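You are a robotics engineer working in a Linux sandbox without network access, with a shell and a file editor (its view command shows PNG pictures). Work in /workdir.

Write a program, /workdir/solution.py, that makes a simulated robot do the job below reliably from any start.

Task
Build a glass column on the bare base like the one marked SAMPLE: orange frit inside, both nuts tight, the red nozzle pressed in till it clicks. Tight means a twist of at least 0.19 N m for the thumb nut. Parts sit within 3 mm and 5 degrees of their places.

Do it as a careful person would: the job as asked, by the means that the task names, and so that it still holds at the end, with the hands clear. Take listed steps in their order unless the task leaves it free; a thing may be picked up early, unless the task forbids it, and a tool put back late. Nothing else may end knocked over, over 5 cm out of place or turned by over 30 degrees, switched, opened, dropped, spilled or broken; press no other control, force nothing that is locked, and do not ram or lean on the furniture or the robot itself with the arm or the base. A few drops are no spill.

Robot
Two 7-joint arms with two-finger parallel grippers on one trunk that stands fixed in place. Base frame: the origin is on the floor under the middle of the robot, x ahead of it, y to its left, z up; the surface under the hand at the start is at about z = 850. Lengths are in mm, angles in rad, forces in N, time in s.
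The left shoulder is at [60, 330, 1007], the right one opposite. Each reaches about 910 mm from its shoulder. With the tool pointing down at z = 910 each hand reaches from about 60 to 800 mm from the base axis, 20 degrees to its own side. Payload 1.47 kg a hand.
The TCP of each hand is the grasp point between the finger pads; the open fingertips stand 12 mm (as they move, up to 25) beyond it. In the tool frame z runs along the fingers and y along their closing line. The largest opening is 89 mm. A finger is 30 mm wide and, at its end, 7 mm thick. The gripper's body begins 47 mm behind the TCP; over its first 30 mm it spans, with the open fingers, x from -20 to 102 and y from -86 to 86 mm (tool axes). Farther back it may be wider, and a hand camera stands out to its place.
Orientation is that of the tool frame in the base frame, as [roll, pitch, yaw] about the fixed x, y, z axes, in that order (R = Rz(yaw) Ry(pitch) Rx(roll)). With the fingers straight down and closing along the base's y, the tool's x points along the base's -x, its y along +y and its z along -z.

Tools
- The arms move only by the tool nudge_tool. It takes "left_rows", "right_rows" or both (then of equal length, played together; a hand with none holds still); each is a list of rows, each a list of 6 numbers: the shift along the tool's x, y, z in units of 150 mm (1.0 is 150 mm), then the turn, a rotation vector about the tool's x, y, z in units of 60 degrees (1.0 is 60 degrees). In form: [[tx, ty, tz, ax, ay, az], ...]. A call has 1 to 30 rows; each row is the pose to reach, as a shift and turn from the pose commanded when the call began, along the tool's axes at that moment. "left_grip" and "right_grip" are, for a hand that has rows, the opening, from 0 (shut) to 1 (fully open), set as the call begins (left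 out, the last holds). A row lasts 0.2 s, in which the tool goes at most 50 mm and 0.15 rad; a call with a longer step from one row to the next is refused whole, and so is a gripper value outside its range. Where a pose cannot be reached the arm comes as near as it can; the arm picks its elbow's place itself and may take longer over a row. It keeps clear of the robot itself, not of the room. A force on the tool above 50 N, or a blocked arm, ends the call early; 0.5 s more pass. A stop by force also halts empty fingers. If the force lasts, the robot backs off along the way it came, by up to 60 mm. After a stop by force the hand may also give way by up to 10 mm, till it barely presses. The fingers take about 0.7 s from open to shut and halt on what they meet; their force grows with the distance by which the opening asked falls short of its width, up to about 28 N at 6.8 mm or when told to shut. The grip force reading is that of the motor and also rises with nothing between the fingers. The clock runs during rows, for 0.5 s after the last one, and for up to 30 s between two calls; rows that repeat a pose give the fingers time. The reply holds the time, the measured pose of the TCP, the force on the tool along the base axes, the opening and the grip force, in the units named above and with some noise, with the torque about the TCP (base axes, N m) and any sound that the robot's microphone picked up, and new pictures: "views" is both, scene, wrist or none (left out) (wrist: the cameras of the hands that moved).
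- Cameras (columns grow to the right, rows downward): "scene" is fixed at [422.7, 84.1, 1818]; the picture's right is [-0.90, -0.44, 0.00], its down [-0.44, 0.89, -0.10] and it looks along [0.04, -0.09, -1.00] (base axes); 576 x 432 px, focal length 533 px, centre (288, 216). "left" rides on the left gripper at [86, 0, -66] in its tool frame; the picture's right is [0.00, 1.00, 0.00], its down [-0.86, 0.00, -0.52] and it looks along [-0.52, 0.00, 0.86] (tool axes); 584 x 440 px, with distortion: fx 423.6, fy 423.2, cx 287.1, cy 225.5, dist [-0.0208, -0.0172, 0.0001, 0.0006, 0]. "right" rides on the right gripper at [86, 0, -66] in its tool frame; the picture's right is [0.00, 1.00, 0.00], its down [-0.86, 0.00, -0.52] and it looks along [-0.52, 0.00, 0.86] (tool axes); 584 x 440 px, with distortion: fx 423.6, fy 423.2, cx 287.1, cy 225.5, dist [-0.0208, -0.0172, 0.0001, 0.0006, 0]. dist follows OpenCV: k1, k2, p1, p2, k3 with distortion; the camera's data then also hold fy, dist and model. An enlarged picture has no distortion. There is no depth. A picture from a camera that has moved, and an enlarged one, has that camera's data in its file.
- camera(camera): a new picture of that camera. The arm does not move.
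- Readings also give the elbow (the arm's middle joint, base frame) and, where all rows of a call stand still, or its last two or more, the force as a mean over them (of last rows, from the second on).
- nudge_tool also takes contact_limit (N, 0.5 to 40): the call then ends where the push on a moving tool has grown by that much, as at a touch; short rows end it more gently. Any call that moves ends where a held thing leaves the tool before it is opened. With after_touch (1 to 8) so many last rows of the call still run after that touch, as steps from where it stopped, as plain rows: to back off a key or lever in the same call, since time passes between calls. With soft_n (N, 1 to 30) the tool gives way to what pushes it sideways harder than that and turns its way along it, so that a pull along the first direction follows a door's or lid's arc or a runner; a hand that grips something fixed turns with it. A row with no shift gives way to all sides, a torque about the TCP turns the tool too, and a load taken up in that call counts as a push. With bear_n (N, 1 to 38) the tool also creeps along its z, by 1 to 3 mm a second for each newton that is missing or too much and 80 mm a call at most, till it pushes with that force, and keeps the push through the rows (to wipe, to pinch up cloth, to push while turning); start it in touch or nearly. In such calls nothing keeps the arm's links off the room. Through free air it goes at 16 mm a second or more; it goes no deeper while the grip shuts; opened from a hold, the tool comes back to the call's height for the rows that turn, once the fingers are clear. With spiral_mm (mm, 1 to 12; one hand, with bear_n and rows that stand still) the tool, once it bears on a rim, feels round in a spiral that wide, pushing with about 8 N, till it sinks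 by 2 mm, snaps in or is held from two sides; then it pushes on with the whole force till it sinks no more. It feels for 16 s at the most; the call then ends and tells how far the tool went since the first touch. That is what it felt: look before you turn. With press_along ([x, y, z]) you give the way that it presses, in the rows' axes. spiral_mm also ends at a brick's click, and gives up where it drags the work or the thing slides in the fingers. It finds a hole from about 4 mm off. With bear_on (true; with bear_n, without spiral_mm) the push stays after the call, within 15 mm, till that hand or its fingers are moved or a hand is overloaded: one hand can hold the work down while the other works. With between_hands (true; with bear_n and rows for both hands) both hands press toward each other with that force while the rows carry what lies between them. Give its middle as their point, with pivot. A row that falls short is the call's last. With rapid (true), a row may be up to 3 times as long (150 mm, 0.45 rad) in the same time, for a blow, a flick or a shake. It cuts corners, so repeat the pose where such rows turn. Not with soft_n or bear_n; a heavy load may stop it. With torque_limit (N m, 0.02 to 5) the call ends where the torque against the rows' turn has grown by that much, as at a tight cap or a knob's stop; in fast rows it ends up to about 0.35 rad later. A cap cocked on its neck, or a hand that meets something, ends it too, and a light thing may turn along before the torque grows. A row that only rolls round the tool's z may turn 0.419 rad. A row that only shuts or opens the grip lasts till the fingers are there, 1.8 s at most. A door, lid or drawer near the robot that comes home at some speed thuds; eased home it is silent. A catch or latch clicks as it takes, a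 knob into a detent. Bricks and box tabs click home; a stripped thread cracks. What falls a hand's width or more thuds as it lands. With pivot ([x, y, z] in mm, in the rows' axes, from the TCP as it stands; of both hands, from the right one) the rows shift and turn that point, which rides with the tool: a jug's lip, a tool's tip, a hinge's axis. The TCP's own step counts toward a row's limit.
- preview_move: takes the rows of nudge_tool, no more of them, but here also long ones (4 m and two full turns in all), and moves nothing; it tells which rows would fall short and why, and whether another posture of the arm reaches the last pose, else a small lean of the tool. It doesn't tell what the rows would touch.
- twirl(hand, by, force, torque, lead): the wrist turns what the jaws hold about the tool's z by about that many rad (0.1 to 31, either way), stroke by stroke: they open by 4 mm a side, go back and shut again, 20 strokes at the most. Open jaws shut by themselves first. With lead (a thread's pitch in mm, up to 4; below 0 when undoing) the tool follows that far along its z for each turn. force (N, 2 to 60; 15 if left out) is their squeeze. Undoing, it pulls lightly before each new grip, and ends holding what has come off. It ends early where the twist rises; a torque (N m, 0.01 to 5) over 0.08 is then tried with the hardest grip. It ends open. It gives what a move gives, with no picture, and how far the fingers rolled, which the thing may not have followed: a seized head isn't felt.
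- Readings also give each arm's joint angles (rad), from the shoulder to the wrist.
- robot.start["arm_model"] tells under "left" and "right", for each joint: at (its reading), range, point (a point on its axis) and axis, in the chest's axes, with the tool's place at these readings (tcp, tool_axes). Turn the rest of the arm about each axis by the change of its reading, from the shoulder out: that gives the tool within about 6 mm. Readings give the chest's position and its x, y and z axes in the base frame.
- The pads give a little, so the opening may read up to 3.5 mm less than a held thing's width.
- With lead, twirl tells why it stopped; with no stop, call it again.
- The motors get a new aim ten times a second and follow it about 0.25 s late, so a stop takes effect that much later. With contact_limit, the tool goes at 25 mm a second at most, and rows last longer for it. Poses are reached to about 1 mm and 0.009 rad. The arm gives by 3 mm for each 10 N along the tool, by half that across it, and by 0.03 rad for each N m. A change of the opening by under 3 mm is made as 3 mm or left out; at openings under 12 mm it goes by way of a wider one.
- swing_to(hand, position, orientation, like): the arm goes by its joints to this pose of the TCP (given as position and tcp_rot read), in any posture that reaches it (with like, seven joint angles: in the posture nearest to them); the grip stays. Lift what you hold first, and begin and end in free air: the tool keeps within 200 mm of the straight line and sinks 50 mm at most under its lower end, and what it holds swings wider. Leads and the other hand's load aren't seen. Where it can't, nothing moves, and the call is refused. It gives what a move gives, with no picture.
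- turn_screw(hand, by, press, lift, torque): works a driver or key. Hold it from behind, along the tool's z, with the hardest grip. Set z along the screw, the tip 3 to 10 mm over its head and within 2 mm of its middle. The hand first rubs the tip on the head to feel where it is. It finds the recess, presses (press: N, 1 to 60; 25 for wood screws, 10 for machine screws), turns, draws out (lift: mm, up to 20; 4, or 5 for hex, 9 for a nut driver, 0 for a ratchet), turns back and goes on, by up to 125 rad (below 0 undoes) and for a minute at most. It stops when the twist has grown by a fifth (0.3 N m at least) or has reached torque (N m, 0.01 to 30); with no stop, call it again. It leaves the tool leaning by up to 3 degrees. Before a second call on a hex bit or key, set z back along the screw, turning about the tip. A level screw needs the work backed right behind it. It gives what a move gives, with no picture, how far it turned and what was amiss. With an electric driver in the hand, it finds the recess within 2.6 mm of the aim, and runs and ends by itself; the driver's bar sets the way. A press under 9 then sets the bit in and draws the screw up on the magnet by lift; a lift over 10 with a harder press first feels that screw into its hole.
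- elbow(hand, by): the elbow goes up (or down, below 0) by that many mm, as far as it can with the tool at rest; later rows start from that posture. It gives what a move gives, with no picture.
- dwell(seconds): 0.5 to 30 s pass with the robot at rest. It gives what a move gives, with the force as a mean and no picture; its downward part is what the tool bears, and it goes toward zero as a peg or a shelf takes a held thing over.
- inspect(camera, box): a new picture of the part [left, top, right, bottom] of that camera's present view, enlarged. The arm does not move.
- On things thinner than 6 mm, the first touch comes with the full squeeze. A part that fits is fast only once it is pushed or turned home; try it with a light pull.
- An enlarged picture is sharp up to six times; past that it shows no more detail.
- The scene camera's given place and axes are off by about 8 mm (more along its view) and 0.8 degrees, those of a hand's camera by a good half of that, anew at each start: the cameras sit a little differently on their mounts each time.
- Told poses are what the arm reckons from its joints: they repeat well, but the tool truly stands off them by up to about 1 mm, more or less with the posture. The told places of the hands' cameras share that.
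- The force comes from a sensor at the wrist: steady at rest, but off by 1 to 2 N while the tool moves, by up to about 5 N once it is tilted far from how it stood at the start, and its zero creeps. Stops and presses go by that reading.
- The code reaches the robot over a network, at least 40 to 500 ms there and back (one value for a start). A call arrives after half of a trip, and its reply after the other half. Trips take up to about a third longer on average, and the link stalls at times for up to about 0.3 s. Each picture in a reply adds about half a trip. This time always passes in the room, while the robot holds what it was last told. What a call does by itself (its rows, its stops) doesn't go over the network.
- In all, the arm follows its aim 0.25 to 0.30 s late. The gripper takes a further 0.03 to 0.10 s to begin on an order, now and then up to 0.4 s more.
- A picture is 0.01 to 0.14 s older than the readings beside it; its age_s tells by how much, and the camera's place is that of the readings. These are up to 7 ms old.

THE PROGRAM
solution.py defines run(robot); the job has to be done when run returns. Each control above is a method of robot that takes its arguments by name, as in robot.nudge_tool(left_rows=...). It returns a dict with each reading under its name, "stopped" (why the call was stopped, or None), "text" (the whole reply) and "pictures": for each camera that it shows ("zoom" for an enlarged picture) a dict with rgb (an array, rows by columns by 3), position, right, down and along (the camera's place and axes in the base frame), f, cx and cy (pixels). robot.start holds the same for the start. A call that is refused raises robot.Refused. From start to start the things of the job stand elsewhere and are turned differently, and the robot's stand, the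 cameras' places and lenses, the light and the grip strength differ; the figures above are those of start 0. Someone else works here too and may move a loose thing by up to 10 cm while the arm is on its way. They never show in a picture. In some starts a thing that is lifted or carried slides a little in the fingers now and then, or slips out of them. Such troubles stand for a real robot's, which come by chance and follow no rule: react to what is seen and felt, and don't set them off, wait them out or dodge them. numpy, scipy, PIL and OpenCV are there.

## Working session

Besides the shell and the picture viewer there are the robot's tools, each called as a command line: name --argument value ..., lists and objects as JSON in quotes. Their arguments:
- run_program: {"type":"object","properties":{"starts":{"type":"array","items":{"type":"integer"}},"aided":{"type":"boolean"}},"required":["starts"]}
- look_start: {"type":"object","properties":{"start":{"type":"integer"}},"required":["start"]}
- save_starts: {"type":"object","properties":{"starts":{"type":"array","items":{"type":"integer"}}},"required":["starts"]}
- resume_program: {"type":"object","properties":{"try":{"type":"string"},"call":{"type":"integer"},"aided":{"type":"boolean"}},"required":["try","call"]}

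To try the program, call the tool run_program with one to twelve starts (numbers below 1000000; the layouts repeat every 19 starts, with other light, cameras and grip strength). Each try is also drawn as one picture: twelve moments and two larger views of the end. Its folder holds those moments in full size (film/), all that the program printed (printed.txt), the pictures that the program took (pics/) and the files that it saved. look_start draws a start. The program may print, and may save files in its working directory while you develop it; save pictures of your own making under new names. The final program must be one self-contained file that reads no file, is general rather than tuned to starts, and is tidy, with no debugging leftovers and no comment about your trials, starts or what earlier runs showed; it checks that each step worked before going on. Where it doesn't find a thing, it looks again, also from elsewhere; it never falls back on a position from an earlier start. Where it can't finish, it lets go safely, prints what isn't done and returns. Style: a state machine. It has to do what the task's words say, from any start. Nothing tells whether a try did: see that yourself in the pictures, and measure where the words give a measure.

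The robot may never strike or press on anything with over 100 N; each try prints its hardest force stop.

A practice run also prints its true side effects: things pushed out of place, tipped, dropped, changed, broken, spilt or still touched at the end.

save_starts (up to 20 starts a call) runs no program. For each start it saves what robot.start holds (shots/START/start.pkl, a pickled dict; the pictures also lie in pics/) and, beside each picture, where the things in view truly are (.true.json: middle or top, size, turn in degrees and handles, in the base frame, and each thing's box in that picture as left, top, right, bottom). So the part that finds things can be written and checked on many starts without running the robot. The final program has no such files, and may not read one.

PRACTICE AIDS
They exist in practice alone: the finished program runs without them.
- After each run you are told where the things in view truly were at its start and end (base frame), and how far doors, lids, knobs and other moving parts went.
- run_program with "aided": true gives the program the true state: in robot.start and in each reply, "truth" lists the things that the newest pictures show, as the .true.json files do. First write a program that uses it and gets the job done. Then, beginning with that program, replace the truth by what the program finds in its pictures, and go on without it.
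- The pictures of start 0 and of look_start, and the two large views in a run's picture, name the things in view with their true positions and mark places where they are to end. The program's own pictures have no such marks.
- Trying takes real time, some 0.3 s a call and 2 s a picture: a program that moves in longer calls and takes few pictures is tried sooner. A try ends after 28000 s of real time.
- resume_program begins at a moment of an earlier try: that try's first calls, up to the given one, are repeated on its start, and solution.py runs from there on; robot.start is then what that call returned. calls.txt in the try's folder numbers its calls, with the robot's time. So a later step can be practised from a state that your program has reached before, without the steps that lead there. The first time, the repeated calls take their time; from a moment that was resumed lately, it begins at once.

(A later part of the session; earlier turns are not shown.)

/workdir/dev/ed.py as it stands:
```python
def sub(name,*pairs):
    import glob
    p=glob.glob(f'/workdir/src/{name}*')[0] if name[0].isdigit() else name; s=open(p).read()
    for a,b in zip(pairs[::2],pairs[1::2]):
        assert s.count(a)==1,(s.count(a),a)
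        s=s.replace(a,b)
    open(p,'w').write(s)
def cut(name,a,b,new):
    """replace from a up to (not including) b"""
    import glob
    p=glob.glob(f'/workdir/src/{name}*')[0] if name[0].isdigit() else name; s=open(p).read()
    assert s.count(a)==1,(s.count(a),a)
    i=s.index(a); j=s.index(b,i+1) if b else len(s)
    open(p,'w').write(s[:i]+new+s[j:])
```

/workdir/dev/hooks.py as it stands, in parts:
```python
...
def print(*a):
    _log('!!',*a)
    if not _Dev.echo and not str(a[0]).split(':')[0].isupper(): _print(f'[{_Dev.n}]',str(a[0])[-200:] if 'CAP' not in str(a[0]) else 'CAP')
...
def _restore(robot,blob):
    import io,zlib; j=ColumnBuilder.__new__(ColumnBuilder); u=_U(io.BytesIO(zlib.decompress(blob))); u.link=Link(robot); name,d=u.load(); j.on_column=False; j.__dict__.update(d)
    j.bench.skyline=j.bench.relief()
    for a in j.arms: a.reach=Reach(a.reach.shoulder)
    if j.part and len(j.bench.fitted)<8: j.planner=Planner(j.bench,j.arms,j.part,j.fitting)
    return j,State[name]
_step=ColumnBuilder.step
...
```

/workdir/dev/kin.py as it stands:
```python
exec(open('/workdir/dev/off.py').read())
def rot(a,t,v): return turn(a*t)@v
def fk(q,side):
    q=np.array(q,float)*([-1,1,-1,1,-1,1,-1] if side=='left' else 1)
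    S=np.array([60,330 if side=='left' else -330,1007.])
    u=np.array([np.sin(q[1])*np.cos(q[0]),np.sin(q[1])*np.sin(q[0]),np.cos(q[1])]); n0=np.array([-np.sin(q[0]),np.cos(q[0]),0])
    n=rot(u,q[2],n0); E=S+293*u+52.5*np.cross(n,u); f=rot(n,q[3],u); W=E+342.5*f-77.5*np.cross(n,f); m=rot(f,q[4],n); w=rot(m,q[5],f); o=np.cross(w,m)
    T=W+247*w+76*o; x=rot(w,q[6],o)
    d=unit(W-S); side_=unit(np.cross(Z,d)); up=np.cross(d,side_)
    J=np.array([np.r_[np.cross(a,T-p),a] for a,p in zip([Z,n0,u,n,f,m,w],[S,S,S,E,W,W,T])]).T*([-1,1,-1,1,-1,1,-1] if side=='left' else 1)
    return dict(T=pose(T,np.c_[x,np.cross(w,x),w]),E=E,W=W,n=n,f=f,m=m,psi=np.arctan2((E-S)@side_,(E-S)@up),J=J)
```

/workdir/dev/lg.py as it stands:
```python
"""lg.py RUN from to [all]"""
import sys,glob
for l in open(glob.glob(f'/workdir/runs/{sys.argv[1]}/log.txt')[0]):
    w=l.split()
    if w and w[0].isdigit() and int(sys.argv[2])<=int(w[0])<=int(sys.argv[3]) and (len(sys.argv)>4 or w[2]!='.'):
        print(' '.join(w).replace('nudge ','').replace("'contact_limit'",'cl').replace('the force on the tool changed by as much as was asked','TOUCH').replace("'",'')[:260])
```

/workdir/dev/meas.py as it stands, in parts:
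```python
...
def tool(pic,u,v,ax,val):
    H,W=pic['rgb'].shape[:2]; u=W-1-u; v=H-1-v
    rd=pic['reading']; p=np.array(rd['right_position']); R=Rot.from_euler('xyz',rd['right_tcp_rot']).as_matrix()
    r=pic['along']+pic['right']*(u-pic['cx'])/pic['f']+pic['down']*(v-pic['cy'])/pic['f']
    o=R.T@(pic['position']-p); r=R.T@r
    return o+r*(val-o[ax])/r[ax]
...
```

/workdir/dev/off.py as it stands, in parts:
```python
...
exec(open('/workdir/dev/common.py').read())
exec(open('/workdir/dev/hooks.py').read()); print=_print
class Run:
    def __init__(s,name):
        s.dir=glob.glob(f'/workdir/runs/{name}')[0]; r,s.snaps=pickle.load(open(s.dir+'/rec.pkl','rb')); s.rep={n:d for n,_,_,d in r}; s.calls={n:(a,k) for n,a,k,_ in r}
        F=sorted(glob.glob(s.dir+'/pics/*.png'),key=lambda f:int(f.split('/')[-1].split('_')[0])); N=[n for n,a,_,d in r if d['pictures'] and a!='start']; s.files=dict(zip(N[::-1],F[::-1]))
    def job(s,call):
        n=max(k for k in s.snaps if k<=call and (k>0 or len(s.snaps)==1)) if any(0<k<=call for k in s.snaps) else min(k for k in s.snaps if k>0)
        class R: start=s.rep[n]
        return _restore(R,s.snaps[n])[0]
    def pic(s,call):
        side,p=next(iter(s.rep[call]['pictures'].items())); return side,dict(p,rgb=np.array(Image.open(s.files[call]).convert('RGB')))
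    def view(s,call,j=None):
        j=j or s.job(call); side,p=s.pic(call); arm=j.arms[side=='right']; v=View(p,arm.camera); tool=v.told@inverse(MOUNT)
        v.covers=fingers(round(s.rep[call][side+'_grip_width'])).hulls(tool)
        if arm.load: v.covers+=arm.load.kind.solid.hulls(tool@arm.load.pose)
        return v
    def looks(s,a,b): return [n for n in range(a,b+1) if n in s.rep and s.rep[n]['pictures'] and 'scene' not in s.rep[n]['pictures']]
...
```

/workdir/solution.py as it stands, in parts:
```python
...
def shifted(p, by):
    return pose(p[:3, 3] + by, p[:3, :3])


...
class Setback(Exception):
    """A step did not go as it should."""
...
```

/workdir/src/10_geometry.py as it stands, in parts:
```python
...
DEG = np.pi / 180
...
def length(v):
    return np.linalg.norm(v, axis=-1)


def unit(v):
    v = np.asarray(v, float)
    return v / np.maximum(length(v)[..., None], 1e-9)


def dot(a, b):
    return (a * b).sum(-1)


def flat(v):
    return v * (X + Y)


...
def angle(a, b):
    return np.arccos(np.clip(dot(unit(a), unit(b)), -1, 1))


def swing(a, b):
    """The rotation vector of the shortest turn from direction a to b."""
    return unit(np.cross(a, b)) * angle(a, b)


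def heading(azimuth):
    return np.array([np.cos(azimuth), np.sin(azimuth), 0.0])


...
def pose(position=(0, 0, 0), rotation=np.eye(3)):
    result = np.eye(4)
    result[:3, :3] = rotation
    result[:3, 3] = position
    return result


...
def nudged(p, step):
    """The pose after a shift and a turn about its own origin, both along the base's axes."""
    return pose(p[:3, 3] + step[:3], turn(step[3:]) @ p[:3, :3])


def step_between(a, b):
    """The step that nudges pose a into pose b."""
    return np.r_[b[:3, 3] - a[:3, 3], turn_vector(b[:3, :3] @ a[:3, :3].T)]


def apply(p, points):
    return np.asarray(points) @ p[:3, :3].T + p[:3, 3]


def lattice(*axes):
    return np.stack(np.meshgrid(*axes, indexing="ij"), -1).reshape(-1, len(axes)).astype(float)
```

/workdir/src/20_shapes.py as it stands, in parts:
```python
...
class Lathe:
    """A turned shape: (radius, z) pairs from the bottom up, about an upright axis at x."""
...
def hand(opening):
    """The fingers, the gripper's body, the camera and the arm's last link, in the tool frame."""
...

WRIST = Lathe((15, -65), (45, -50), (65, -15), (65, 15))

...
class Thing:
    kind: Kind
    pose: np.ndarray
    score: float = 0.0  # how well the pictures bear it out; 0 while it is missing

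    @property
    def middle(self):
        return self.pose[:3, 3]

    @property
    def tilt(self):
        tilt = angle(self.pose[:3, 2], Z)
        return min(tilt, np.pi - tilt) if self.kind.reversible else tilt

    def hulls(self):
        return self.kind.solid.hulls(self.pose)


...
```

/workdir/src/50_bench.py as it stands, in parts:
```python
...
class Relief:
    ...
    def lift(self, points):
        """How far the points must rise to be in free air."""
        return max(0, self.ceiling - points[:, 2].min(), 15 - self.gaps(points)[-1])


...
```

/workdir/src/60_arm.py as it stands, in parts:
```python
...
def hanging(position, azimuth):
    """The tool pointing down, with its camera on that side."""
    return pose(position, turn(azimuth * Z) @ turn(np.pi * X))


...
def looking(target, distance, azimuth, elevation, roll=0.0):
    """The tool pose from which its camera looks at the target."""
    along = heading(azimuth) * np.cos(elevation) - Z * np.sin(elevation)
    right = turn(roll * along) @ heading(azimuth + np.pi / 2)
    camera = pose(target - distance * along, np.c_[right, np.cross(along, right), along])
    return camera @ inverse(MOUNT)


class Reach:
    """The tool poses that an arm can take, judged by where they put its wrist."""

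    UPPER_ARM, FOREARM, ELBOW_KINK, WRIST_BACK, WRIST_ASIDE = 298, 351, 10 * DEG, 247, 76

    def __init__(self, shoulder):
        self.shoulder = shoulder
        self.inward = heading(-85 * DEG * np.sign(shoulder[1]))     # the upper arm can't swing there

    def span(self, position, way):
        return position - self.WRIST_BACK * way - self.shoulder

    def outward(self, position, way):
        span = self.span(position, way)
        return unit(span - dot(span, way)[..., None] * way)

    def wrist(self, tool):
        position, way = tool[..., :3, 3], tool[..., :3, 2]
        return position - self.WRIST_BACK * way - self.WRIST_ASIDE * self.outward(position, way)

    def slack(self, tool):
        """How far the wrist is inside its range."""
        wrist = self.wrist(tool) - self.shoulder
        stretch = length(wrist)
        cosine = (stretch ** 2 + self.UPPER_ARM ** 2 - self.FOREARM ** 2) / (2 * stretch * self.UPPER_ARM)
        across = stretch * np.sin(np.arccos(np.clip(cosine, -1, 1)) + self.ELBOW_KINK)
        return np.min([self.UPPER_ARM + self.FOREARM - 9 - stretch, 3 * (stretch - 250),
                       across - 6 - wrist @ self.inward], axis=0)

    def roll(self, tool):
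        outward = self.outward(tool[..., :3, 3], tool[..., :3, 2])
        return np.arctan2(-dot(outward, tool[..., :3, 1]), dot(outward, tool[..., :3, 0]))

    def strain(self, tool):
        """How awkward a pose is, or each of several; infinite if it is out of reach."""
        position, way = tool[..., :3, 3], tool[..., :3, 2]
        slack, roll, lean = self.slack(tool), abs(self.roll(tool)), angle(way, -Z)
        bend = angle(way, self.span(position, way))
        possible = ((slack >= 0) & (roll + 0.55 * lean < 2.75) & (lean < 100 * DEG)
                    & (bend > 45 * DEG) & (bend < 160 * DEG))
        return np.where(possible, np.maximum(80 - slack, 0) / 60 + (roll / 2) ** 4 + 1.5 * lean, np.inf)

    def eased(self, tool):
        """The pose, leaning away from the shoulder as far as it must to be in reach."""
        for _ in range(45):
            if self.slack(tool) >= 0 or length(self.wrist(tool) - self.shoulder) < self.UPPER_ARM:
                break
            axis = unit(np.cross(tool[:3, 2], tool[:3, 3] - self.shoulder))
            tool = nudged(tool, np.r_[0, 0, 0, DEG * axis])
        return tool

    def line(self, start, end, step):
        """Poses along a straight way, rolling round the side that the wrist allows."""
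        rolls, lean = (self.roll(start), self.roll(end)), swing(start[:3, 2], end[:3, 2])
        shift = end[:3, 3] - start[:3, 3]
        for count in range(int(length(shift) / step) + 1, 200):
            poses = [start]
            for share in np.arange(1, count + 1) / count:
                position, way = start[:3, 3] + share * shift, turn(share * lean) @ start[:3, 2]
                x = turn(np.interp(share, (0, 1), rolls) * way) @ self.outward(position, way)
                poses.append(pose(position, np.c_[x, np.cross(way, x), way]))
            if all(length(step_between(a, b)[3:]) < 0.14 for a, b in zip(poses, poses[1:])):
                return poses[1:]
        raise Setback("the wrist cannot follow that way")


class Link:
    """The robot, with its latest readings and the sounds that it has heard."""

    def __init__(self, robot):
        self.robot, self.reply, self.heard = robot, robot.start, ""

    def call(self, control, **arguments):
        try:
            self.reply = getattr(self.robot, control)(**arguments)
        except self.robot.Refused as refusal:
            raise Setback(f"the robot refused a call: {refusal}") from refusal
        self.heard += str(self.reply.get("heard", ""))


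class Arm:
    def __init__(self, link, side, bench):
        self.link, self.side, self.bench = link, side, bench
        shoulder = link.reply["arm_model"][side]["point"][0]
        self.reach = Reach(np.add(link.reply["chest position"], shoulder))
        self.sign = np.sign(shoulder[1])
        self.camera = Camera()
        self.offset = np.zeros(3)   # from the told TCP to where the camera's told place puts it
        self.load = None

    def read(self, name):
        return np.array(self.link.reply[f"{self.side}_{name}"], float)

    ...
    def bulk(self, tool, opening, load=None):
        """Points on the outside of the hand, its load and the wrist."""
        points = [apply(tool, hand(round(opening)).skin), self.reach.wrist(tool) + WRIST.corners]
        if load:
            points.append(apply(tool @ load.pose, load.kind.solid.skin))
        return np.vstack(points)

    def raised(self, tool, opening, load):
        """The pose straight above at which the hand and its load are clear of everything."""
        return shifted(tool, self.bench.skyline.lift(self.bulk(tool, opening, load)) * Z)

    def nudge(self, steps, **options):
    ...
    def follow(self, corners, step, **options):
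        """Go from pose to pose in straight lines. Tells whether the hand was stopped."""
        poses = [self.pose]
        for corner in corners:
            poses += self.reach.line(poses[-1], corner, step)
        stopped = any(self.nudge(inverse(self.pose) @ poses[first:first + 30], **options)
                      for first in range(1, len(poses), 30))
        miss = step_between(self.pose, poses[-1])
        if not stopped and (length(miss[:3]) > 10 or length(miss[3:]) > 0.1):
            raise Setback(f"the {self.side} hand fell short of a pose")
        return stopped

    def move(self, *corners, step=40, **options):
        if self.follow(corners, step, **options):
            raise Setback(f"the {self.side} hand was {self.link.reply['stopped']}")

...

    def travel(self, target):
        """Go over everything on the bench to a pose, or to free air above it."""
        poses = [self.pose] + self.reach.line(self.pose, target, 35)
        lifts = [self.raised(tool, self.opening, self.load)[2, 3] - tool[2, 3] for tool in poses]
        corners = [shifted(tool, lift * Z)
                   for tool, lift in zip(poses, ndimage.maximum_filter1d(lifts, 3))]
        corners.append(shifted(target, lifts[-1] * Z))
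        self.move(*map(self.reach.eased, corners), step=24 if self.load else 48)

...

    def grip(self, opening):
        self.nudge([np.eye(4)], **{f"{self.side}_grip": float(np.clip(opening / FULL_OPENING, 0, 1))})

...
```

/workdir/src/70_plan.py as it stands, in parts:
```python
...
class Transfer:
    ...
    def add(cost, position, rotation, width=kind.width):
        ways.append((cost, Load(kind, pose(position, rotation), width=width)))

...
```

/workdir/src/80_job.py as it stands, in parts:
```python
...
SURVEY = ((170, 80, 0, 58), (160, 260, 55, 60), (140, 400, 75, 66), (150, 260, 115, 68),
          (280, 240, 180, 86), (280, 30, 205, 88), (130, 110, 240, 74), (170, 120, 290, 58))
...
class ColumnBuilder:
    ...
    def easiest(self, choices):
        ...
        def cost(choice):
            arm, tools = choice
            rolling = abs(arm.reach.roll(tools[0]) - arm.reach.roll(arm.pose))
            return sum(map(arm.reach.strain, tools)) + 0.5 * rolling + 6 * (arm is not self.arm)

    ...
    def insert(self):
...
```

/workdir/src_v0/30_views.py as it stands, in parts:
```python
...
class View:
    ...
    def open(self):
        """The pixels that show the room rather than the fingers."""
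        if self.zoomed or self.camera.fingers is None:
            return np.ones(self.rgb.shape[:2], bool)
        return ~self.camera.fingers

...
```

```bash
cd /workdir && cp -r src src_v2 && cat > /tmp/e.py <<'EOF'
import sys; sys.path.insert(0,'/workdir/dev')
from ed import *
sub('10','''def swing(a, b):''','''def angle_about(axis, a, b):
    return np.arctan2(dot(np.cross(a, b), axis), dot(a, b))


def revolve(v, axis, by):
    """Turn vectors about axes that are square to them."""
    return v * np.cos(by)[..., None] + np.cross(axis, v) * np.sin(by)[..., None]


def swing(a, b):''')
cut('60','class Reach:','class Link:','''class Reach:
    """The geometry of an arm, and the posture that suits each pose of its tool."""

    # The length of the upper arm, the forearm and the hand, each with its offset to the side.
    UPPER, FORE, HAND = (293.0, 52.5), (342.5, -77.5), (247.0, -76.0)

    def __init__(self, model, chest):
        self.shoulder = np.add(chest, model["point"][0])
        self.senses = np.resize([model["axis"][0][2], 1], 7)    # one arm mirrors the other
        self.limits = np.array(model["range"]).T
        self.limits[:, 5] = -1.3, 2.6                           # beyond, the hand meets the forearm

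    @staticmethod
    def limb(size, way, hinge):
        return size[0] * way + size[1] * np.cross(hinge, way)

    def place(self, posture):
        """The tool's pose, and the middles of the thick parts of the arm."""
        joints = posture * self.senses
        point, way, hinge, knots = self.shoulder, Z, Y, []
        for size, (twist, bend) in zip((self.UPPER, self.FORE, self.HAND), joints[:6].reshape(3, 2)):
            hinge = revolve(hinge, way, twist)
            way = revolve(way, hinge, bend)
            limb = self.limb(size, way, hinge)
            if size is self.FORE:
                knots = [point + share * limb + side * aside * hinge for side in (-1, 1)
                         for share, aside in ((0, 70), (0.35, 80), (0.7, 35), (1, 15))]
            point = point + limb
        x = revolve(np.cross(way, hinge), way, joints[6])
        return pose(point, np.c_[x, np.cross(way, x), way]), np.array(knots)

    def postures(self, tool):
        """A fan of postures for a pose or for each of several, and how awkward they are."""
        x, way, position = (tool[..., None, :3, column] for column in (0, 2, 3))
        skews, sides = lattice(np.arange(-96, 97, 6) * DEG, (-1, 1)).T
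        wrist_hinge = revolve(unit(np.cross(position - self.shoulder, way) + 150 * unit(
            np.cross(Z, position - self.shoulder) - dot(np.cross(Z, position - self.shoulder), way)[..., None] * way)), way, skews)
        span = position - self.limb(self.HAND, way, wrist_hinge) - self.shoulder
        stretch, toward = length(span), unit(span)
        upper, fore = np.hypot(*self.UPPER), np.hypot(*self.FORE)
        rise, dip = (np.arccos(np.clip((stretch ** 2 + a ** 2 - b ** 2) / (2 * stretch * a), -1, 1))
                     + abs(np.arctan2(*size[::-1]))
                     for a, b, size in ((upper, fore, self.UPPER), (fore, upper, self.FORE)))
        across = np.cross(wrist_hinge, toward)
        sine = dot(wrist_hinge, toward) / np.tan(dip) / np.maximum(length(across), 1e-6)
        down = revolve(sides[:, None] * unit(across), toward, -sides * np.arcsin(np.clip(sine, -1, 1)))
        elbow_hinge = np.cross(toward, down)
        upper_way, fore_way = revolve(toward, elbow_hinge, -rise), revolve(toward, elbow_hinge, dip)
        shoulder_hinge = unit(np.cross(Z, upper_way))
        shoulder_hinge *= np.sign(dot(shoulder_hinge, elbow_hinge))[..., None]
        chain = (Y, Z, shoulder_hinge, upper_way, elbow_hinge, fore_way, wrist_hinge, way,
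                 np.cross(x, way))
        joints = np.stack([angle_about(axis, a, b) for a, axis, b in zip(chain, chain[1:], chain[2:])], -1)
        room = np.minimum(joints - self.limits[0], self.limits[1] - joints)
        room[..., 3] = np.minimum(upper + fore + 6 - stretch, stretch - 230) / 100
        swivel = angle(elbow_hinge, np.cross(Z, toward))
        strain = (3 * (np.maximum(0.9 - room, 0) ** 2).sum(-1) + swivel ** 2
                  + 0.1 * (joints[..., 2::2] ** 2).sum(-1))
        possible = (abs(sine) < 0.95) & (room.min(-1) > 0.15) & (swivel < 0.8)
        return joints * self.senses, np.where(possible, strain, np.inf)

    def strain(self, tool):
        """How awkward a pose is, or each of several; infinite if it is out of reach."""
        lean = angle(tool[..., :3, 2], -Z)
        return np.where(lean < 100 * DEG, self.postures(tool)[1].min(-1) + 1.5 * lean, np.inf)

    def posture(self, tool):
        postures, strains = self.postures(tool)
        return postures[strains.argmin()]


''')
EOF
python3 /tmp/e.py; cat > /tmp/k2.py <<'EOF'
exec(open('/workdir/dev/kin.py').read())
s=pickle.load(open('/workdir/shots/0/start.pkl','rb'))
for side in('right','left'):
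    R=Reach(s['arm_model'][side],s['chest position']); print(R.senses,R.place(np.array(s[side+'_joint angles']))[0][:3,3],s[side+'_position'])
    sg=np.sign(R.shoulder[1])
    for a,b,az,el in SURVEY:
        T=looking(np.array([330+a,sg*b,850]),410 if el>80 else 430,sg*az*DEG,el*DEG); q=R.posture(T); print(q,R.strain(T).round(2),abs(step_between(R.place(q)[0],T)).max().round(3),round(fk(q,side)['psi']/DEG))
R=Reach(s['arm_model']['right'],s['chest position'])
for lean in(35,50,90):
  for az in range(0,360,45):
    T=nudged(hanging((500,-100,870),az*DEG),np.r_[0,0,0,-lean*DEG*heading((az+90)*DEG)]); q=R.posture(T); print(lean,az,q,R.strain(T).round(2),abs(step_between(R.place(q)[0],T)).max().round(3),round(fk(q,'right')['psi']/DEG),R.place(q)[1][:,2].min().round())
t=time.time()
for i in range(100): R.posture(T)
print((time.time()-t)*10,'ms')
EOF
python3 /tmp/k2.py; ls runs/025_start4/film | head -20
```

```text
[1. 1. 1. 1. 1. 1. 1.] [ 366.1 -102.4 1150.2] [375.5, -111.2, 1150.5]
[ 1.5 -0.4 -0.6  1.8 -0.2  1.6 -2.2] 0.7 30.525 -19
[ 0.5 -0.2 -0.1  1.7  0.   1.6 -1.7] 0.32 3.502 -2
[-0.  -0.2  0.   1.7  0.1  1.7 -1.8] 0.53 0.371 0
[-0.5 -0.   0.7  1.5  0.1  1.6 -0.9] 0.37 35.107 2
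[ 0.4 -0.1 -0.2  1.8 -0.1  1.   0.3] 0.73 10.575 -2
[ 0.9  0.3 -0.2  1.2 -0.4  1.4  1.1] 1.17 8.462 5
[ 1.7 -0.  -1.2  1.5 -0.3  1.7  1.6] 0.8 53.732 -3
[-0.3 -0.3  0.4  1.8  0.1  1.6  2. ] 0.47 20.612 9
[-1.  1. -1.  1. -1.  1. -1.] [ 340.   140.9 1192.6] [359.8, 154.5, 1191.0]
[ 1.5 -0.4 -0.6  1.8 -0.2  1.6 -2.2] 0.7 30.478 19
[ 0.5 -0.2 -0.1  1.7  0.   1.6 -1.7] 0.33 3.498 2
[-0.  -0.2  0.   1.7  0.1  1.7 -1.8] 0.53 0.374 0
[-0.5 -0.   0.7  1.5  0.1  1.6 -0.9] 0.37 34.919 -2
[ 0.4 -0.1 -0.2  1.8 -0.1  1.   0.3] 0.73 10.62 2
[ 0.9  0.3 -0.2  1.2 -0.4  1.4  1.1] 1.17 8.496 -5
[ 1.7 -0.  -1.2  1.5 -0.3  1.7  1.6] 0.79 53.164 3
[-0.3 -0.3  0.4  1.8  0.1  1.6  2. ] 0.47 20.6 -9
35 0 [ 2.   0.4 -1.4  2.5  0.2  0.   0.5] 1.32 63.927 23 1011.0
35 45 [-1.   0.3  1.3  2.6 -0.6 -0.   0. ] 1.23 57.945 -17 1013.0
35 90 [-0.3  0.2  0.7  2.3  0.8  0.7 -1.9] 1.38 33.484 -7 1082.0
35 135 [-0.3  0.5  0.6  1.8  0.3  1.2 -2.2] 1.52 31.503 -16 1088.0
35 180 [-0.2  0.9  0.9  1.4 -0.3  1.7 -2.5] 2.3 41.444 -36 1084.0
35 225 [ 1.   0.8 -0.8  1.3  0.3  1.7  2.6] 2.76 26.37 31 1092.0
35 270 [ 1.2  0.6 -0.7  1.7 -0.2  1.3  2.2] 1.6 27.803 20 1087.0
35 315 [ 0.7  0.2 -0.   2.2 -0.8  0.9  2. ] 1.4 1.153 0 1092.0
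50 0 [ 1.6  0.4 -0.7  2.5  1.1 -0.5 -0.2] 1.58 34.484 15 963.0
50 45 [ 0.1  0.2  0.   2.6 -0.8 -0.6  0.3] 1.78 2.405 -1 972.0
50 90 [ 0.2  0.2 -0.1  2.2  1.2  1.  -2.3] 2.01 3.21 1 1066.0
50 135 [-0.2  0.6  0.5  1.7  0.5  1.4 -2.3] 2.02 24.846 -16 1060.0
50 180 [ 0.   1.   0.6  1.  -0.1  2.  -2.6] 4.01 29.784 -30 1056.0
50 225 [ 0.8  1.1 -0.5  0.8  0.1  2.1  2.7] 5.22 19.212 24 1058.0
50 270 [ 1.1  0.7 -0.5  1.5 -0.3  1.5  2.3] 2.09 20.277 18 1061.0
50 315 [ 1.3  0.3 -0.6  2.2 -0.9  0.9  2.2] 1.96 26.406 10 1058.0
90 0 [-0.   0.5  0.8  2.6 -2.5  1.7  2.8] 5.69 39.059 -21 928.0
90 45 [ 1.   0.4 -0.7  2.7  2.7  1.6 -2.8] 7.25 28.642 16 933.0
90 90 [-0.6  0.7  0.6  2.2  1.3  1.3 -2.7] 4.33 30.156 -23 926.0
90 135 [-0.3  1.1  0.5  1.3  0.7  1.9 -2.3] 3.44 24.602 -25 910.0
90 180 [-2.8 -2.   0.9  0.4 -1.6 -3.1 -0.8] inf 86.658 20 845.0
90 225 [-2.7 -1.9 -0.4  0.4 -1.6 -2.9 -1.9] inf 90.461 51 912.0
90 270 [ 1.1  1.3 -0.5  1.  -0.6  2.1  2.3] 4.47 22.544 28 905.0
90 315 [ 1.5  0.8 -0.6  2.  -1.1  1.4  2.6] 3.9 27.316 22 924.0
0.4613614082336426 ms
00_0s.png
01_29s.png
02_59s.png
03_144s.png
04_200s.png
05_251s.png
06_350s.png
07_438s.png
08_743s.png
09_1036s.png
10_1154s.png
11_1351s.png
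```

```bash
cd /workdir && cat > /tmp/e.py <<'EOF'
import sys; sys.path.insert(0,'/workdir/dev')
from ed import *
cut('60','class Reach:','class Link:','''class Reach:
    """The geometry of an arm, and the posture that suits each pose of its tool.

    Each joint turns the axis of the joint before it into that of the joint after it.
    """

    # The lengths of the upper arm, the forearm and the hand, each with its offset to the side.
    UPPER, FORE, HAND = (293.0, 52.5), (342.5, -77.5), (247.0, -76.0)

    def __init__(self, model, chest):
        self.shoulder = np.add(chest, model["point"][0])
        self.senses = np.resize([model["axis"][0][2], 1], 7)    # one arm mirrors the other
        self.limits = np.array(model["range"]).T
        self.limits[:, 5] = -1.3, 2.6                           # beyond, the hand meets the forearm

    @staticmethod
    def limb(size, way, hinge):
        return size[0] * way + size[1] * np.cross(hinge, way)

    def place(self, posture):
        """The tool's pose, and the middles of the forearm's bulges."""
        axes = [Y, Z]
        for joint in posture * self.senses:
            axes.append(revolve(axes[-2], axes[-1], joint))
        upper_way, elbow_hinge, fore_way, wrist_hinge, way, side = axes[3:]
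        elbow = self.shoulder + self.limb(self.UPPER, upper_way, elbow_hinge)
        forearm = self.limb(self.FORE, fore_way, elbow_hinge)
        position = elbow + forearm + self.limb(self.HAND, way, wrist_hinge)
        bulges = np.array([(0.3, -75), (0.3, 75), (0.7, -35), (0.7, 35), (1, -20), (1, 20)])
        return (pose(position, np.c_[np.cross(way, side), -side, way]),
                elbow + bulges @ [forearm, elbow_hinge])

    def postures(self, tool):
        """The postures that reach a pose, or each of several, and how awkward they are."""
        side, way, position = -tool[..., None, :3, 1], tool[..., None, :3, 2], tool[..., None, :3, 3]
        rolls, flips = lattice(np.arange(-165, 166, 5) * DEG, (-1, 1)).T
        wrist_hinge = revolve(side, way, -rolls)
        span = position - self.limb(self.HAND, way, wrist_hinge) - self.shoulder
        stretch, toward = length(span), unit(span)
        upper, fore = np.hypot(*self.UPPER), np.hypot(*self.FORE)
        rise, dip = (np.arccos(np.clip((stretch ** 2 + a ** 2 - b ** 2) / (2 * stretch * a), -1, 1))
                     + np.arctan(abs(size[1] / size[0]))
                     for a, b, size in ((upper, fore, self.UPPER), (fore, upper, self.FORE)))
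        across = np.cross(wrist_hinge, toward)
        sine = dot(wrist_hinge, toward) / np.tan(dip) / np.maximum(length(across), 1e-6)
        under = revolve(flips[:, None] * unit(across), toward, -flips * np.arcsin(np.clip(sine, -1, 1)))
        elbow_hinge = np.cross(toward, under)
        upper_way, fore_way = revolve(toward, elbow_hinge, -rise), revolve(toward, elbow_hinge, dip)
        shoulder_hinge = unit(np.cross(Z, upper_way))
        shoulder_hinge *= np.sign(dot(shoulder_hinge, elbow_hinge))[..., None]
        axes = (Y, Z, shoulder_hinge, upper_way, elbow_hinge, fore_way, wrist_hinge, way, side)
        joints = np.stack([angle_about(axis, a, b) for a, axis, b in zip(axes, axes[1:], axes[2:])], -1)
        room = np.minimum(joints - self.limits[0], self.limits[1] - joints)
        room[..., 3] = np.minimum(upper + fore + 6 - stretch, stretch - 230) / 100
        swivel = angle(elbow_hinge, np.cross(Z, toward))
        strain = (3 * (np.maximum(0.9 - room, 0) ** 2).sum(-1) + swivel ** 2
                  + joints[..., 2::2] ** 2 @ [0.5, 0.1, 0.1])
        possible = (abs(sine) < 0.95) & (room.min(-1) > 0.15) & (swivel < 0.8)
        return joints * self.senses, np.where(possible, strain, np.inf)

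    def posture(self, tool):
        postures, strains = self.postures(tool)
        if strains.min() == np.inf:
            raise Setback("a pose is out of reach")
        return postures[strains.argmin()]

    def strain(self, tool):
        """How awkward a pose is, or each of several; infinite if it is out of reach."""
        lean = angle(tool[..., :3, 2], -Z)
        return np.where(lean < 100 * DEG, self.postures(tool)[1].min(-1) + 1.5 * lean, np.inf)


''')
EOF
python3 /tmp/e.py; python3 /tmp/k2.py | sed -n '1,10p;19,43p'
cat > dev/exp10.py <<'EOF'

def run(robot):
    np.set_printoptions(precision=2,suppress=True,linewidth=170)
    s=robot.start; t=[0]
    def go(R,side,T,q=None,tag=''):
        q=R.posture(T) if q is None else q
        try: r=robot.swing_to(hand=side,position=T[:3,3].tolist(),orientation=Rotation.from_matrix(T[:3,:3]).as_euler('xyz').tolist(),like=q.tolist())
        except robot.Refused as e: print(tag,'REF',str(e)[:200]); return
        P=pose(r[side+'_position'],Rotation.from_euler('xyz',r[side+'_tcp_rot']).as_matrix()); j=np.array(r[side+'_joint angles'])
        print(tag,'dt %.1f'%(r['clock']-t[0]),'dq %.2f'%abs(j-go.q).max(),'dp',round(length(P[:3,3]-go.p)),'qerr %.2f'%abs(j-q).max(),'perr',step_between(P,T)[:3],r['stopped']); t[0]=r['clock']; go.q=j; go.p=P[:3,3]; return r
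    side='right'; R=Reach(s['arm_model'][side],s['chest position']); sg=-1; go.q=np.array(s['right_joint angles']); go.p=np.array(s['right_position'])
    for a,b,az,el in SURVEY:
        r=go(R,side,looking(np.array([330+a,sg*b,850]),410 if el>80 else 430,sg*az*DEG,el*DEG))
    print(r['text'][-300:])
    go(R,side,hanging(R.shoulder+[170,220*sg,145],-50*DEG*sg),tag='park')
    for lean,az in((50,0),(50,90),(50,270),(90,90),(0,0)):
        T=nudged(hanging((500,-100,1100),az*DEG),np.r_[0,0,0,-lean*DEG*heading((az+90)*DEG)]); go(R,side,T,tag=f'lean{lean},{az}')
    go(R,side,shifted(T,30*X),tag='small'); go(R,side,shifted(T,30*X),tag='none')
    go(R,side,hanging((330,150,1100),1),tag='cross'); go(R,side,hanging((330,-700,1100),-1),tag='wide')
    r=robot.elbow(hand=side,by=-100); print(r['clock']-t[0],r['right_elbow'])
EOF
(cat src/*.py; cat dev/exp10.py) > solution.py
```

```text
[1. 1. 1. 1. 1. 1. 1.] [ 375.3 -111.5 1149.7] [375.5, -111.2, 1150.5]
[ 1.1 -0.3 -0.3  1.8 -0.1  1.6 -2.4] 0.77 0.0 -8
[ 0.4 -0.2  0.1  1.7  0.   1.6 -1.7] 0.34 0.0 1
[-0.  -0.2 -0.   1.7  0.1  1.7 -1.8] 0.52 0.0 0
[ 0.5 -0.  -0.3  1.5  0.1  1.5 -0.9] 0.35 0.0 -1
[ 0.4 -0.1 -0.2  1.8 -0.1  1.   0.3] 0.74 0.0 -2
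[ 0.9  0.3 -0.2  1.2 -0.4  1.4  1.1] 1.2 0.0 5
[ 1.7 -0.  -1.1  1.5 -0.3  1.7  1.6] 1.26 0.0 -2
[ 0.1 -0.2  0.1  1.8  0.   1.6  2.1] 0.46 0.0 1
[-1.  1. -1.  1. -1.  1. -1.] [ 359.4  154.2 1190.4] [359.8, 154.5, 1191.0]
35 0 [ 1.1  0.1 -0.7  2.4 -1.2  0.3  1.6] 1.53 0.0 2 1072.0
35 45 [ 1.1  0.1 -0.5  2.4  1.3  0.2 -1.5] 1.43 0.0 2 1068.0
35 90 [-0.   0.2  0.3  2.2  0.8  0.7 -1.9] 1.41 0.0 -3 1086.0
35 135 [-0.   0.4  0.3  1.8  0.4  1.2 -2.3] 1.56 0.0 -8 1098.0
35 180 [ 0.   0.7  0.5  1.4 -0.1  1.6 -2.6] 2.52 0.0 -20 1103.0
35 225 [ 0.9  0.8 -0.6  1.3  0.2  1.7  2.7] 2.99 0.0 24 1104.0
35 270 [ 1.   0.5 -0.3  1.7 -0.3  1.3  2.4] 1.68 0.0 9 1100.0
35 315 [ 1.   0.2 -0.3  2.2 -0.8  0.9  2. ] 1.42 0.0 4 1090.0
50 0 [ 1.3  0.3 -0.4  2.5  1.2 -0.6 -0.3] 1.67 0.0 8 971.0
50 45 [ 0.1  0.2  0.   2.6 -0.8 -0.6  0.3] 1.79 0.0 0 972.0
50 90 [ 0.2  0.2 -0.   2.2  1.2  0.9 -2.3] 2.01 0.0 0 1066.0
50 135 [-0.1  0.6  0.3  1.7  0.5  1.4 -2.4] 2.09 0.0 -10 1067.0
50 180 [ 0.1  1.   0.5  1.   0.   2.  -2.6] 4.14 0.0 -22 1072.0
50 225 [ 0.8  1.1 -0.5  0.8  0.1  2.1  2.7] 5.31 0.0 27 1061.0
50 270 [ 1.1  0.7 -0.4  1.5 -0.4  1.6  2.4] 2.18 0.0 16 1064.0
50 315 [ 1.   0.3 -0.2  2.1 -1.   1.   2.3] 1.99 0.0 4 1065.0
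90 0 [ 0.3  0.4  0.5  2.6 -2.4  1.6  2.9] 5.87 0.0 -11 940.0
90 45 [-1.   0.8  1.1  2.6  2.4  1.   2.7] 6.03 0.0 -43 926.0
90 90 [-0.5  0.7  0.6  2.2  1.3  1.3 -2.7] 4.44 0.0 -19 932.0
90 135 [-0.2  1.1  0.4  1.3  0.8  1.9 -2.4] 3.54 0.0 -21 917.0Traceback (most recent call last):
  File "/tmp/k2.py", line 11, in <module>
    T=nudged(hanging((500,-100,870),az*DEG),np.r_[0,0,0,-lean*DEG*heading((az+90)*DEG)]); q=R.posture(T); print(lean,az,q,R.strain(T).round(2),abs(step_between(R.place(q)[0],T)).max().round(3),round(fk(q,'right')['psi']/DEG),R.place(q)[1][:,2].min().round())
                                                                                            ~~~~~~~~~^^^
  File "/workdir/src/60_arm.py", line 97, in posture
    raise Setback("a pose is out of reach")
Setback: a pose is out of reach
```

run_program --starts '[1]' --aided true

```text
start 1: the program ran to its end; ended at 46 s after 19 calls; force stops 0; side effects: none; picture: runs/026_start1/film.png
truly, at the start (base frame, mm): column base middle [624.0, -186.0, 927.0], turned -90.0 degrees; outlet block middle [476.0, -353.0, 866.0], turned -134.0 degrees; seal ring middle [704.0, -87.0, 854.0], turned -81.0 degrees; column tube middle [492.0, -227.0, 892.0], turned -32.0 degrees; frit middle [495.0, -99.0, 858.0], turned -178.0 degrees; inlet block middle [716.0, 19.0, 862.0], turned -92.0 degrees; thumb nut middle [585.0, -40.0, 858.0], turned -14.0 degrees; thumb nut middle [434.0, -64.0, 858.0], turned -133.0 degrees; inlet nozzle middle [528.0, -112.0, 865.0], turned 175.0 degrees; column parts board middle [600.0, 115.0, 858.0], turned -90.0 degrees; lab cleaner bottle trigger middle [793.0, -345.0, 1030.0], turned to -0.0 degrees (shut 0.0, open 20.0); sponge middle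 [800.0, -240.0, 866.0]; lab cleaner bottle middle [820.0, -360.0, 962.0], turned -30.0 degrees
truly, at the end (base frame, mm): column base middle [624.0, -186.0, 927.0], turned -90.0 degrees; outlet block middle [476.0, -353.0, 866.0], turned -134.0 degrees; seal ring middle [704.0, -87.0, 854.0], turned -81.0 degrees; column tube middle [492.0, -227.0, 892.0], turned -32.0 degrees; frit middle [495.0, -99.0, 858.0], turned -178.0 degrees; inlet block middle [716.0, 19.0, 862.0], turned -92.0 degrees; thumb nut middle [585.0, -40.0, 858.0], turned -14.0 degrees; thumb nut middle [434.0, -64.0, 858.0], turned -133.0 degrees; inlet nozzle middle [528.0, -112.0, 865.0], turned 175.0 degrees; column parts board middle [600.0, 115.0, 858.0], turned -90.0 degrees
truly, parts that move: lab cleaner bottle trigger turns from 0 (shut) to 20 (open) degrees: -0 at the start, -0 to -0 on the way, -0 at the end; dial turns from 0 (shut) to 355 (open) degrees: 0 at the start, 0 to 0 on the way, 0 at the end
 dt 2.4 dq 0.59 dp 211 qerr 0.02 perr [-0.27  0.7  -0.62] None
 dt 2.6 dq 0.68 dp 92 qerr 0.01 perr [-0.35 -0.45  0.01] None
 dt 2.2 dq 0.38 dp 155 qerr 0.00 perr [-0.4  -1.38 -0.04] None
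 dt 2.9 dq 0.96 dp 143 qerr 0.08 perr [-0.18 -0.68  0.28] None
 dt 2.3 dq 1.13 dp 96 qerr 0.06 perr [-0.34 -0.2   0.15] None
 REF it found no way there; nothing moved
 dt 2.7 dq 1.30 dp 137 qerr 0.24 perr [ 0.17 -0.27 -0.12] None
 dt 2.5 dq 1.30 dp 107 qerr 0.01 perr [ 0.32  0.02 -0.02] None
0, -0.1]
right_wrist_torque: [0.0, -0.04, 0.0]
right_grip_width: 88.9
right_grasp_force: 0.0
right_joint angles: [0.108, -0.239, 0.065, 1.768, 0.028, 1.604, 2.094]
right_elbow: [41.0, -328.9, 1304.1]
chest position: [-0.1, -0.0, 1006.9]
chest axes: [[1.0, 0.0, 0.0], [0.0, 1.0, 0.0], [0.0, 0.0, 1.0]]
park dt 5.3 dq 3.82 dp 372 qerr 0.03 perr [0.6 0.2 0.1] None
lean50,0 dt 4.2 dq 2.85 dp 528 qerr 0.03 perr [-0.2 -0.1  0.3] None
lean50,90 dt 4.2 dq 2.86 dp 1 qerr 0.07 perr [ 0.2 -0.1 -0.1] None
lean50,270 REF it found no way there; nothing moved
lean90,90 dt 3.1 dq 1.56 dp 1 qerr 0.04 perr [-0.3  0.   0.2] None
lean0,0 dt 4.0 dq 2.69 dp 1 qerr 0.10 perr [ 0.2  0.1 -0.1] None
small dt 1.9 dq 0.69 dp 31 qerr 0.04 perr [-0.4 -0.1  0.5] None
none dt 1.1 dq 0.00 dp 0 qerr 0.04 perr [-0.3  0.2  0.4] None
cross REF it found no way there; nothing moved
wide dt 2.4 dq 0.98 dp 634 qerr 0.02 perr [1.8 1.  0.2] None
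2.4000000000000057 [-29.9, -531.9, 1206.0]
```

```bash
cd /workdir && cat > /tmp/e.py <<'EOF'
import sys; sys.path.insert(0,'/workdir/dev')
from ed import *
cut('60','        possible = (abs(sine) < 0.95)','class Link:','''        faults = np.maximum([abs(sine) - 0.95, 0.15 - room.min(-1), swivel - 0.8], 0).sum(0)
        return joints * self.senses, strain + self.TOO_AWKWARD * (np.sign(faults) + faults)

    def posture(self, tool):
        postures, strains = self.postures(tool)
        return postures[strains.argmin()]

    def strain(self, tool):
        """How awkward a pose is, or each of several; infinite if it is out of reach."""
        lean, least = angle(tool[..., :3, 2], -Z), self.postures(tool)[1].min(-1)
        return np.where((lean < 100 * DEG) & (least < self.TOO_AWKWARD), least + 1.5 * lean, np.inf)

    def eased(self, tool):
        """The pose, leaning away from the shoulder as far as it must to be in reach."""
        axis = unit(np.cross(tool[:3, 2], tool[:3, 3] - self.shoulder))
        leaning = (nudged(tool, np.r_[0, 0, 0, lean * DEG * axis]) for lean in range(45))
        return next((tool for tool in leaning if self.strain(tool) < np.inf), tool)


''')
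sub('60','''(247.0, -76.0)
''','''(247.0, -76.0)
    TOO_AWKWARD = 100.0
''','''        shoulder = link.reply["arm_model"][side]["point"][0]
        self.reach = Reach(np.add(link.reply["chest position"], shoulder))
        self.sign = np.sign(shoulder[1])
''','''        self.reach = Reach(link.reply["arm_model"][side], link.reply["chest position"])
        self.sign = np.sign(self.reach.shoulder[1])
''','''    @property
    def opening(self):''','''    @property
    def posture(self):
        return self.read("joint angles")

    @property
    def opening(self):''','''        """Points on the outside of the hand, its load and the wrist."""
        points = [apply(tool, hand(round(opening)).skin), self.reach.wrist(tool) + WRIST.corners]
''','''        """Points on the outside of the hand, its load and the forearm."""
        bulges = self.reach.place(self.reach.posture(tool))[1]
        points = [apply(tool, hand(round(opening)).skin), *bulges[:, None] + BULGE.corners]
''','''        """The pose straight above at which the hand and its load are clear of everything."""
        return shifted(tool, self.bench.skyline.lift(self.bulk(tool, opening, load)) * Z)
''','''        """The pose straight above at which the hand and its load are clear of everything."""
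        return shifted(tool, max(self.bench.skyline.lift(self.bulk(tool, opening, load)), 0) * Z)
''','''            poses += self.reach.line(poses[-1], corner, step)
''','''            start, whole = poses[-1], step_between(poses[-1], corner)
            count = int(max(length(whole[:3]) / step, length(whole[3:]) / 0.14)) + 1
            poses += [nudged(start, share * whole) for share in np.arange(1, count + 1) / count]
''')
cut('60','    def travel(self, target):','    def grip(self','''    def way_to(self, posture):
        """The poses that the joints pass on their way to a posture, but high enough to be free."""
        way = np.array([self.reach.place(between)[0] for between in np.linspace(self.posture, posture, 9)])
        heights = way[:, 2, 3]
        lifts = [self.bench.skyline.lift(self.bulk(tool, self.opening, self.load)) for tool in way]
        sag = np.linspace(heights[0], heights[-1], len(way)) - heights
        way[:, 2, 3] = np.maximum(heights, max(heights + lifts) + max(sag))
        return list(map(self.reach.eased, way))

    def swing(self, posture):
        first, *_, last = self.way_to(posture)
        if first[2, 3] > self.pose[2, 3] + 6:
            self.move(first, step=24)
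        self.link.call("swing_to", hand=self.side, position=last[:3, 3].tolist(), like=posture.tolist(),
                       orientation=Rotation.from_matrix(last[:3, :3]).as_euler("xyz").tolist())
        if self.link.reply["stopped"]:
            raise Setback(f"the {self.side} hand was {self.link.reply['stopped']}")

    def travel(self, target):
        """Go over everything on the bench to a pose, or to free air above it.

        Swinging by the joints keeps the elbow up. A load is carried slowly ahead of each swing.
        """
        self.rise()
        start, end = self.posture, self.reach.posture(self.reach.eased(target))
        legs = int(max(abs(end - start) / [0.7, 0.7, 1, 1, 1, 1, 1.6 if self.load else 6])) + 1
        for posture in np.linspace(start, end, legs + 1)[1:]:
            if self.load:
                self.move(*self.way_to(posture)[::2], step=24)
            if not self.load or legs > 1 or length(self.posture - start) > 0.4:
                self.swing(posture)

    def park(self):
        place = hanging(self.reach.shoulder + [160, 220 * self.sign, 145], 0)
        if length(flat(place[:3, 3] - self.pose[:3, 3])) > 20:
            self.travel(place)

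''')
sub('20','WRIST = Lathe((15, -65), (45, -50), (65, -15), (65, 15))','BULGE = Lathe((15, -65), (45, -50), (65, -15), (65, 15))     # several of these cover the forearm')
sub('50','''        return max(0, self.ceiling''','''        return max(self.ceiling''')
sub('80','''            rolling = abs(arm.reach.roll(tools[0]) - arm.reach.roll(arm.pose))
            return sum(map(arm.reach.strain, tools)) + 0.5 * rolling''','''            rolling = abs(arm.reach.posture(tools[0]) - arm.posture)[-1]
            return sum(map(arm.reach.strain, tools)) + 0.5 * rolling''')
sub('/workdir/dev/hooks.py','''    for a in j.arms: a.reach=Reach(a.reach.shoulder)
''','''    for a in j.arms:
        if not hasattr(a.reach,'senses'): a.reach=Reach(_S0['arm_model'][a.side],_S0['chest position'])
''')
sub('/workdir/dev/off.py','class Run:',"_S0=pickle.load(open('/workdir/shots/0/start.pkl','rb'))\nclass Run:")
EOF
python3 /tmp/e.py; ls shots | head -3; ls shots/0 ; ls runs | head -80 | tr '\n' ' '; ls v | head -30; cat dev/rel0.py; cat dev/sheet.py; python3 dev/lg.py '025_start4' 0 2000 | grep -n -i -E "TIGHTEN|PLAN 7" | head
```

```text
0
1
10
pics
start.pkl
002_start1 003_start7 004_start7 005_start7 006_start7 007_start18 007_start2 008_start0 008_start10 008_start13 008_start15 008_start16 008_start18 008_start2 008_start8 009_start12 010_start7 011_start3 012_start3 013_start3 014_start3 015_start3 016_start3 017_start3 018_start3 019_start3 020_start3 021_start7 022_start3 023_start3 023_start9 024_start1 024_start4 024_start6 024_start7 025_start1 025_start12 025_start13 025_start14 025_start17 025_start3 025_start4 025_start6 025_start7 025_start9 026_start1 a.png
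a0.png
a1.png
b.png
m0.png
m1.png
m2.png
m3.png
o0
o1
p0.txt
p1.txt
exec(open('dev/common.py').read())
ims=[]
for n in sys.argv[1:]:
    b,V,truth,other=calibrated(glob.glob(f'runs/00[89]_start{n}/survey.pkl')[0]); b.map_clutter(V); ims.append(relief_image(b,other))
sheet(ims,'v/a.png',2,780,flip=False)
import pickle,numpy as np,sys,cv2,glob
from PIL import Image
def sheet(ims,out,cols=4,w=440,names=None,flip=True):
    L=[]
    h=int(w*0.76)
    for i,im in enumerate(ims):
        if flip: im=im[::-1,::-1]
        s=min(w/im.shape[1],h/im.shape[0])
        im=cv2.resize(np.ascontiguousarray(im),None,fx=s,fy=s,interpolation=cv2.INTER_AREA if s<1 else cv2.INTER_CUBIC)
        c=np.zeros((h,w,3),np.uint8); c[:im.shape[0],:im.shape[1]]=im[:h,:w]
        if names: cv2.putText(c,str(names[i]),(3,14),0,.5,(255,0,255),1)
        L.append(c)
    while len(L)%cols: L.append(L[0]*0)
    Image.fromarray(np.vstack([np.hstack(L[i:i+cols]) for i in range(0,len(L),cols)])).save(out)
if __name__=='__main__':
    f=sys.argv[4:]
    sheet([pickle.load(open(x,'rb'))['rgb'] if x.endswith('pkl') else np.array(Image.open(x).convert('RGB')) for x in f],sys.argv[1],int(sys.argv[2]),int(sys.argv[3]),[x.split('/')[-1] for x in f])
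127:291 798 PLAN 7
128:291 798 TIGHTEN 7
132:442 1077 PLAN 7
138:453 1104 PLAN 7
146:455 1107 PLAN 7
152:489 1175 PLAN 7
156:523 1251 PLAN 7
162:537 1288 PLAN 7
```

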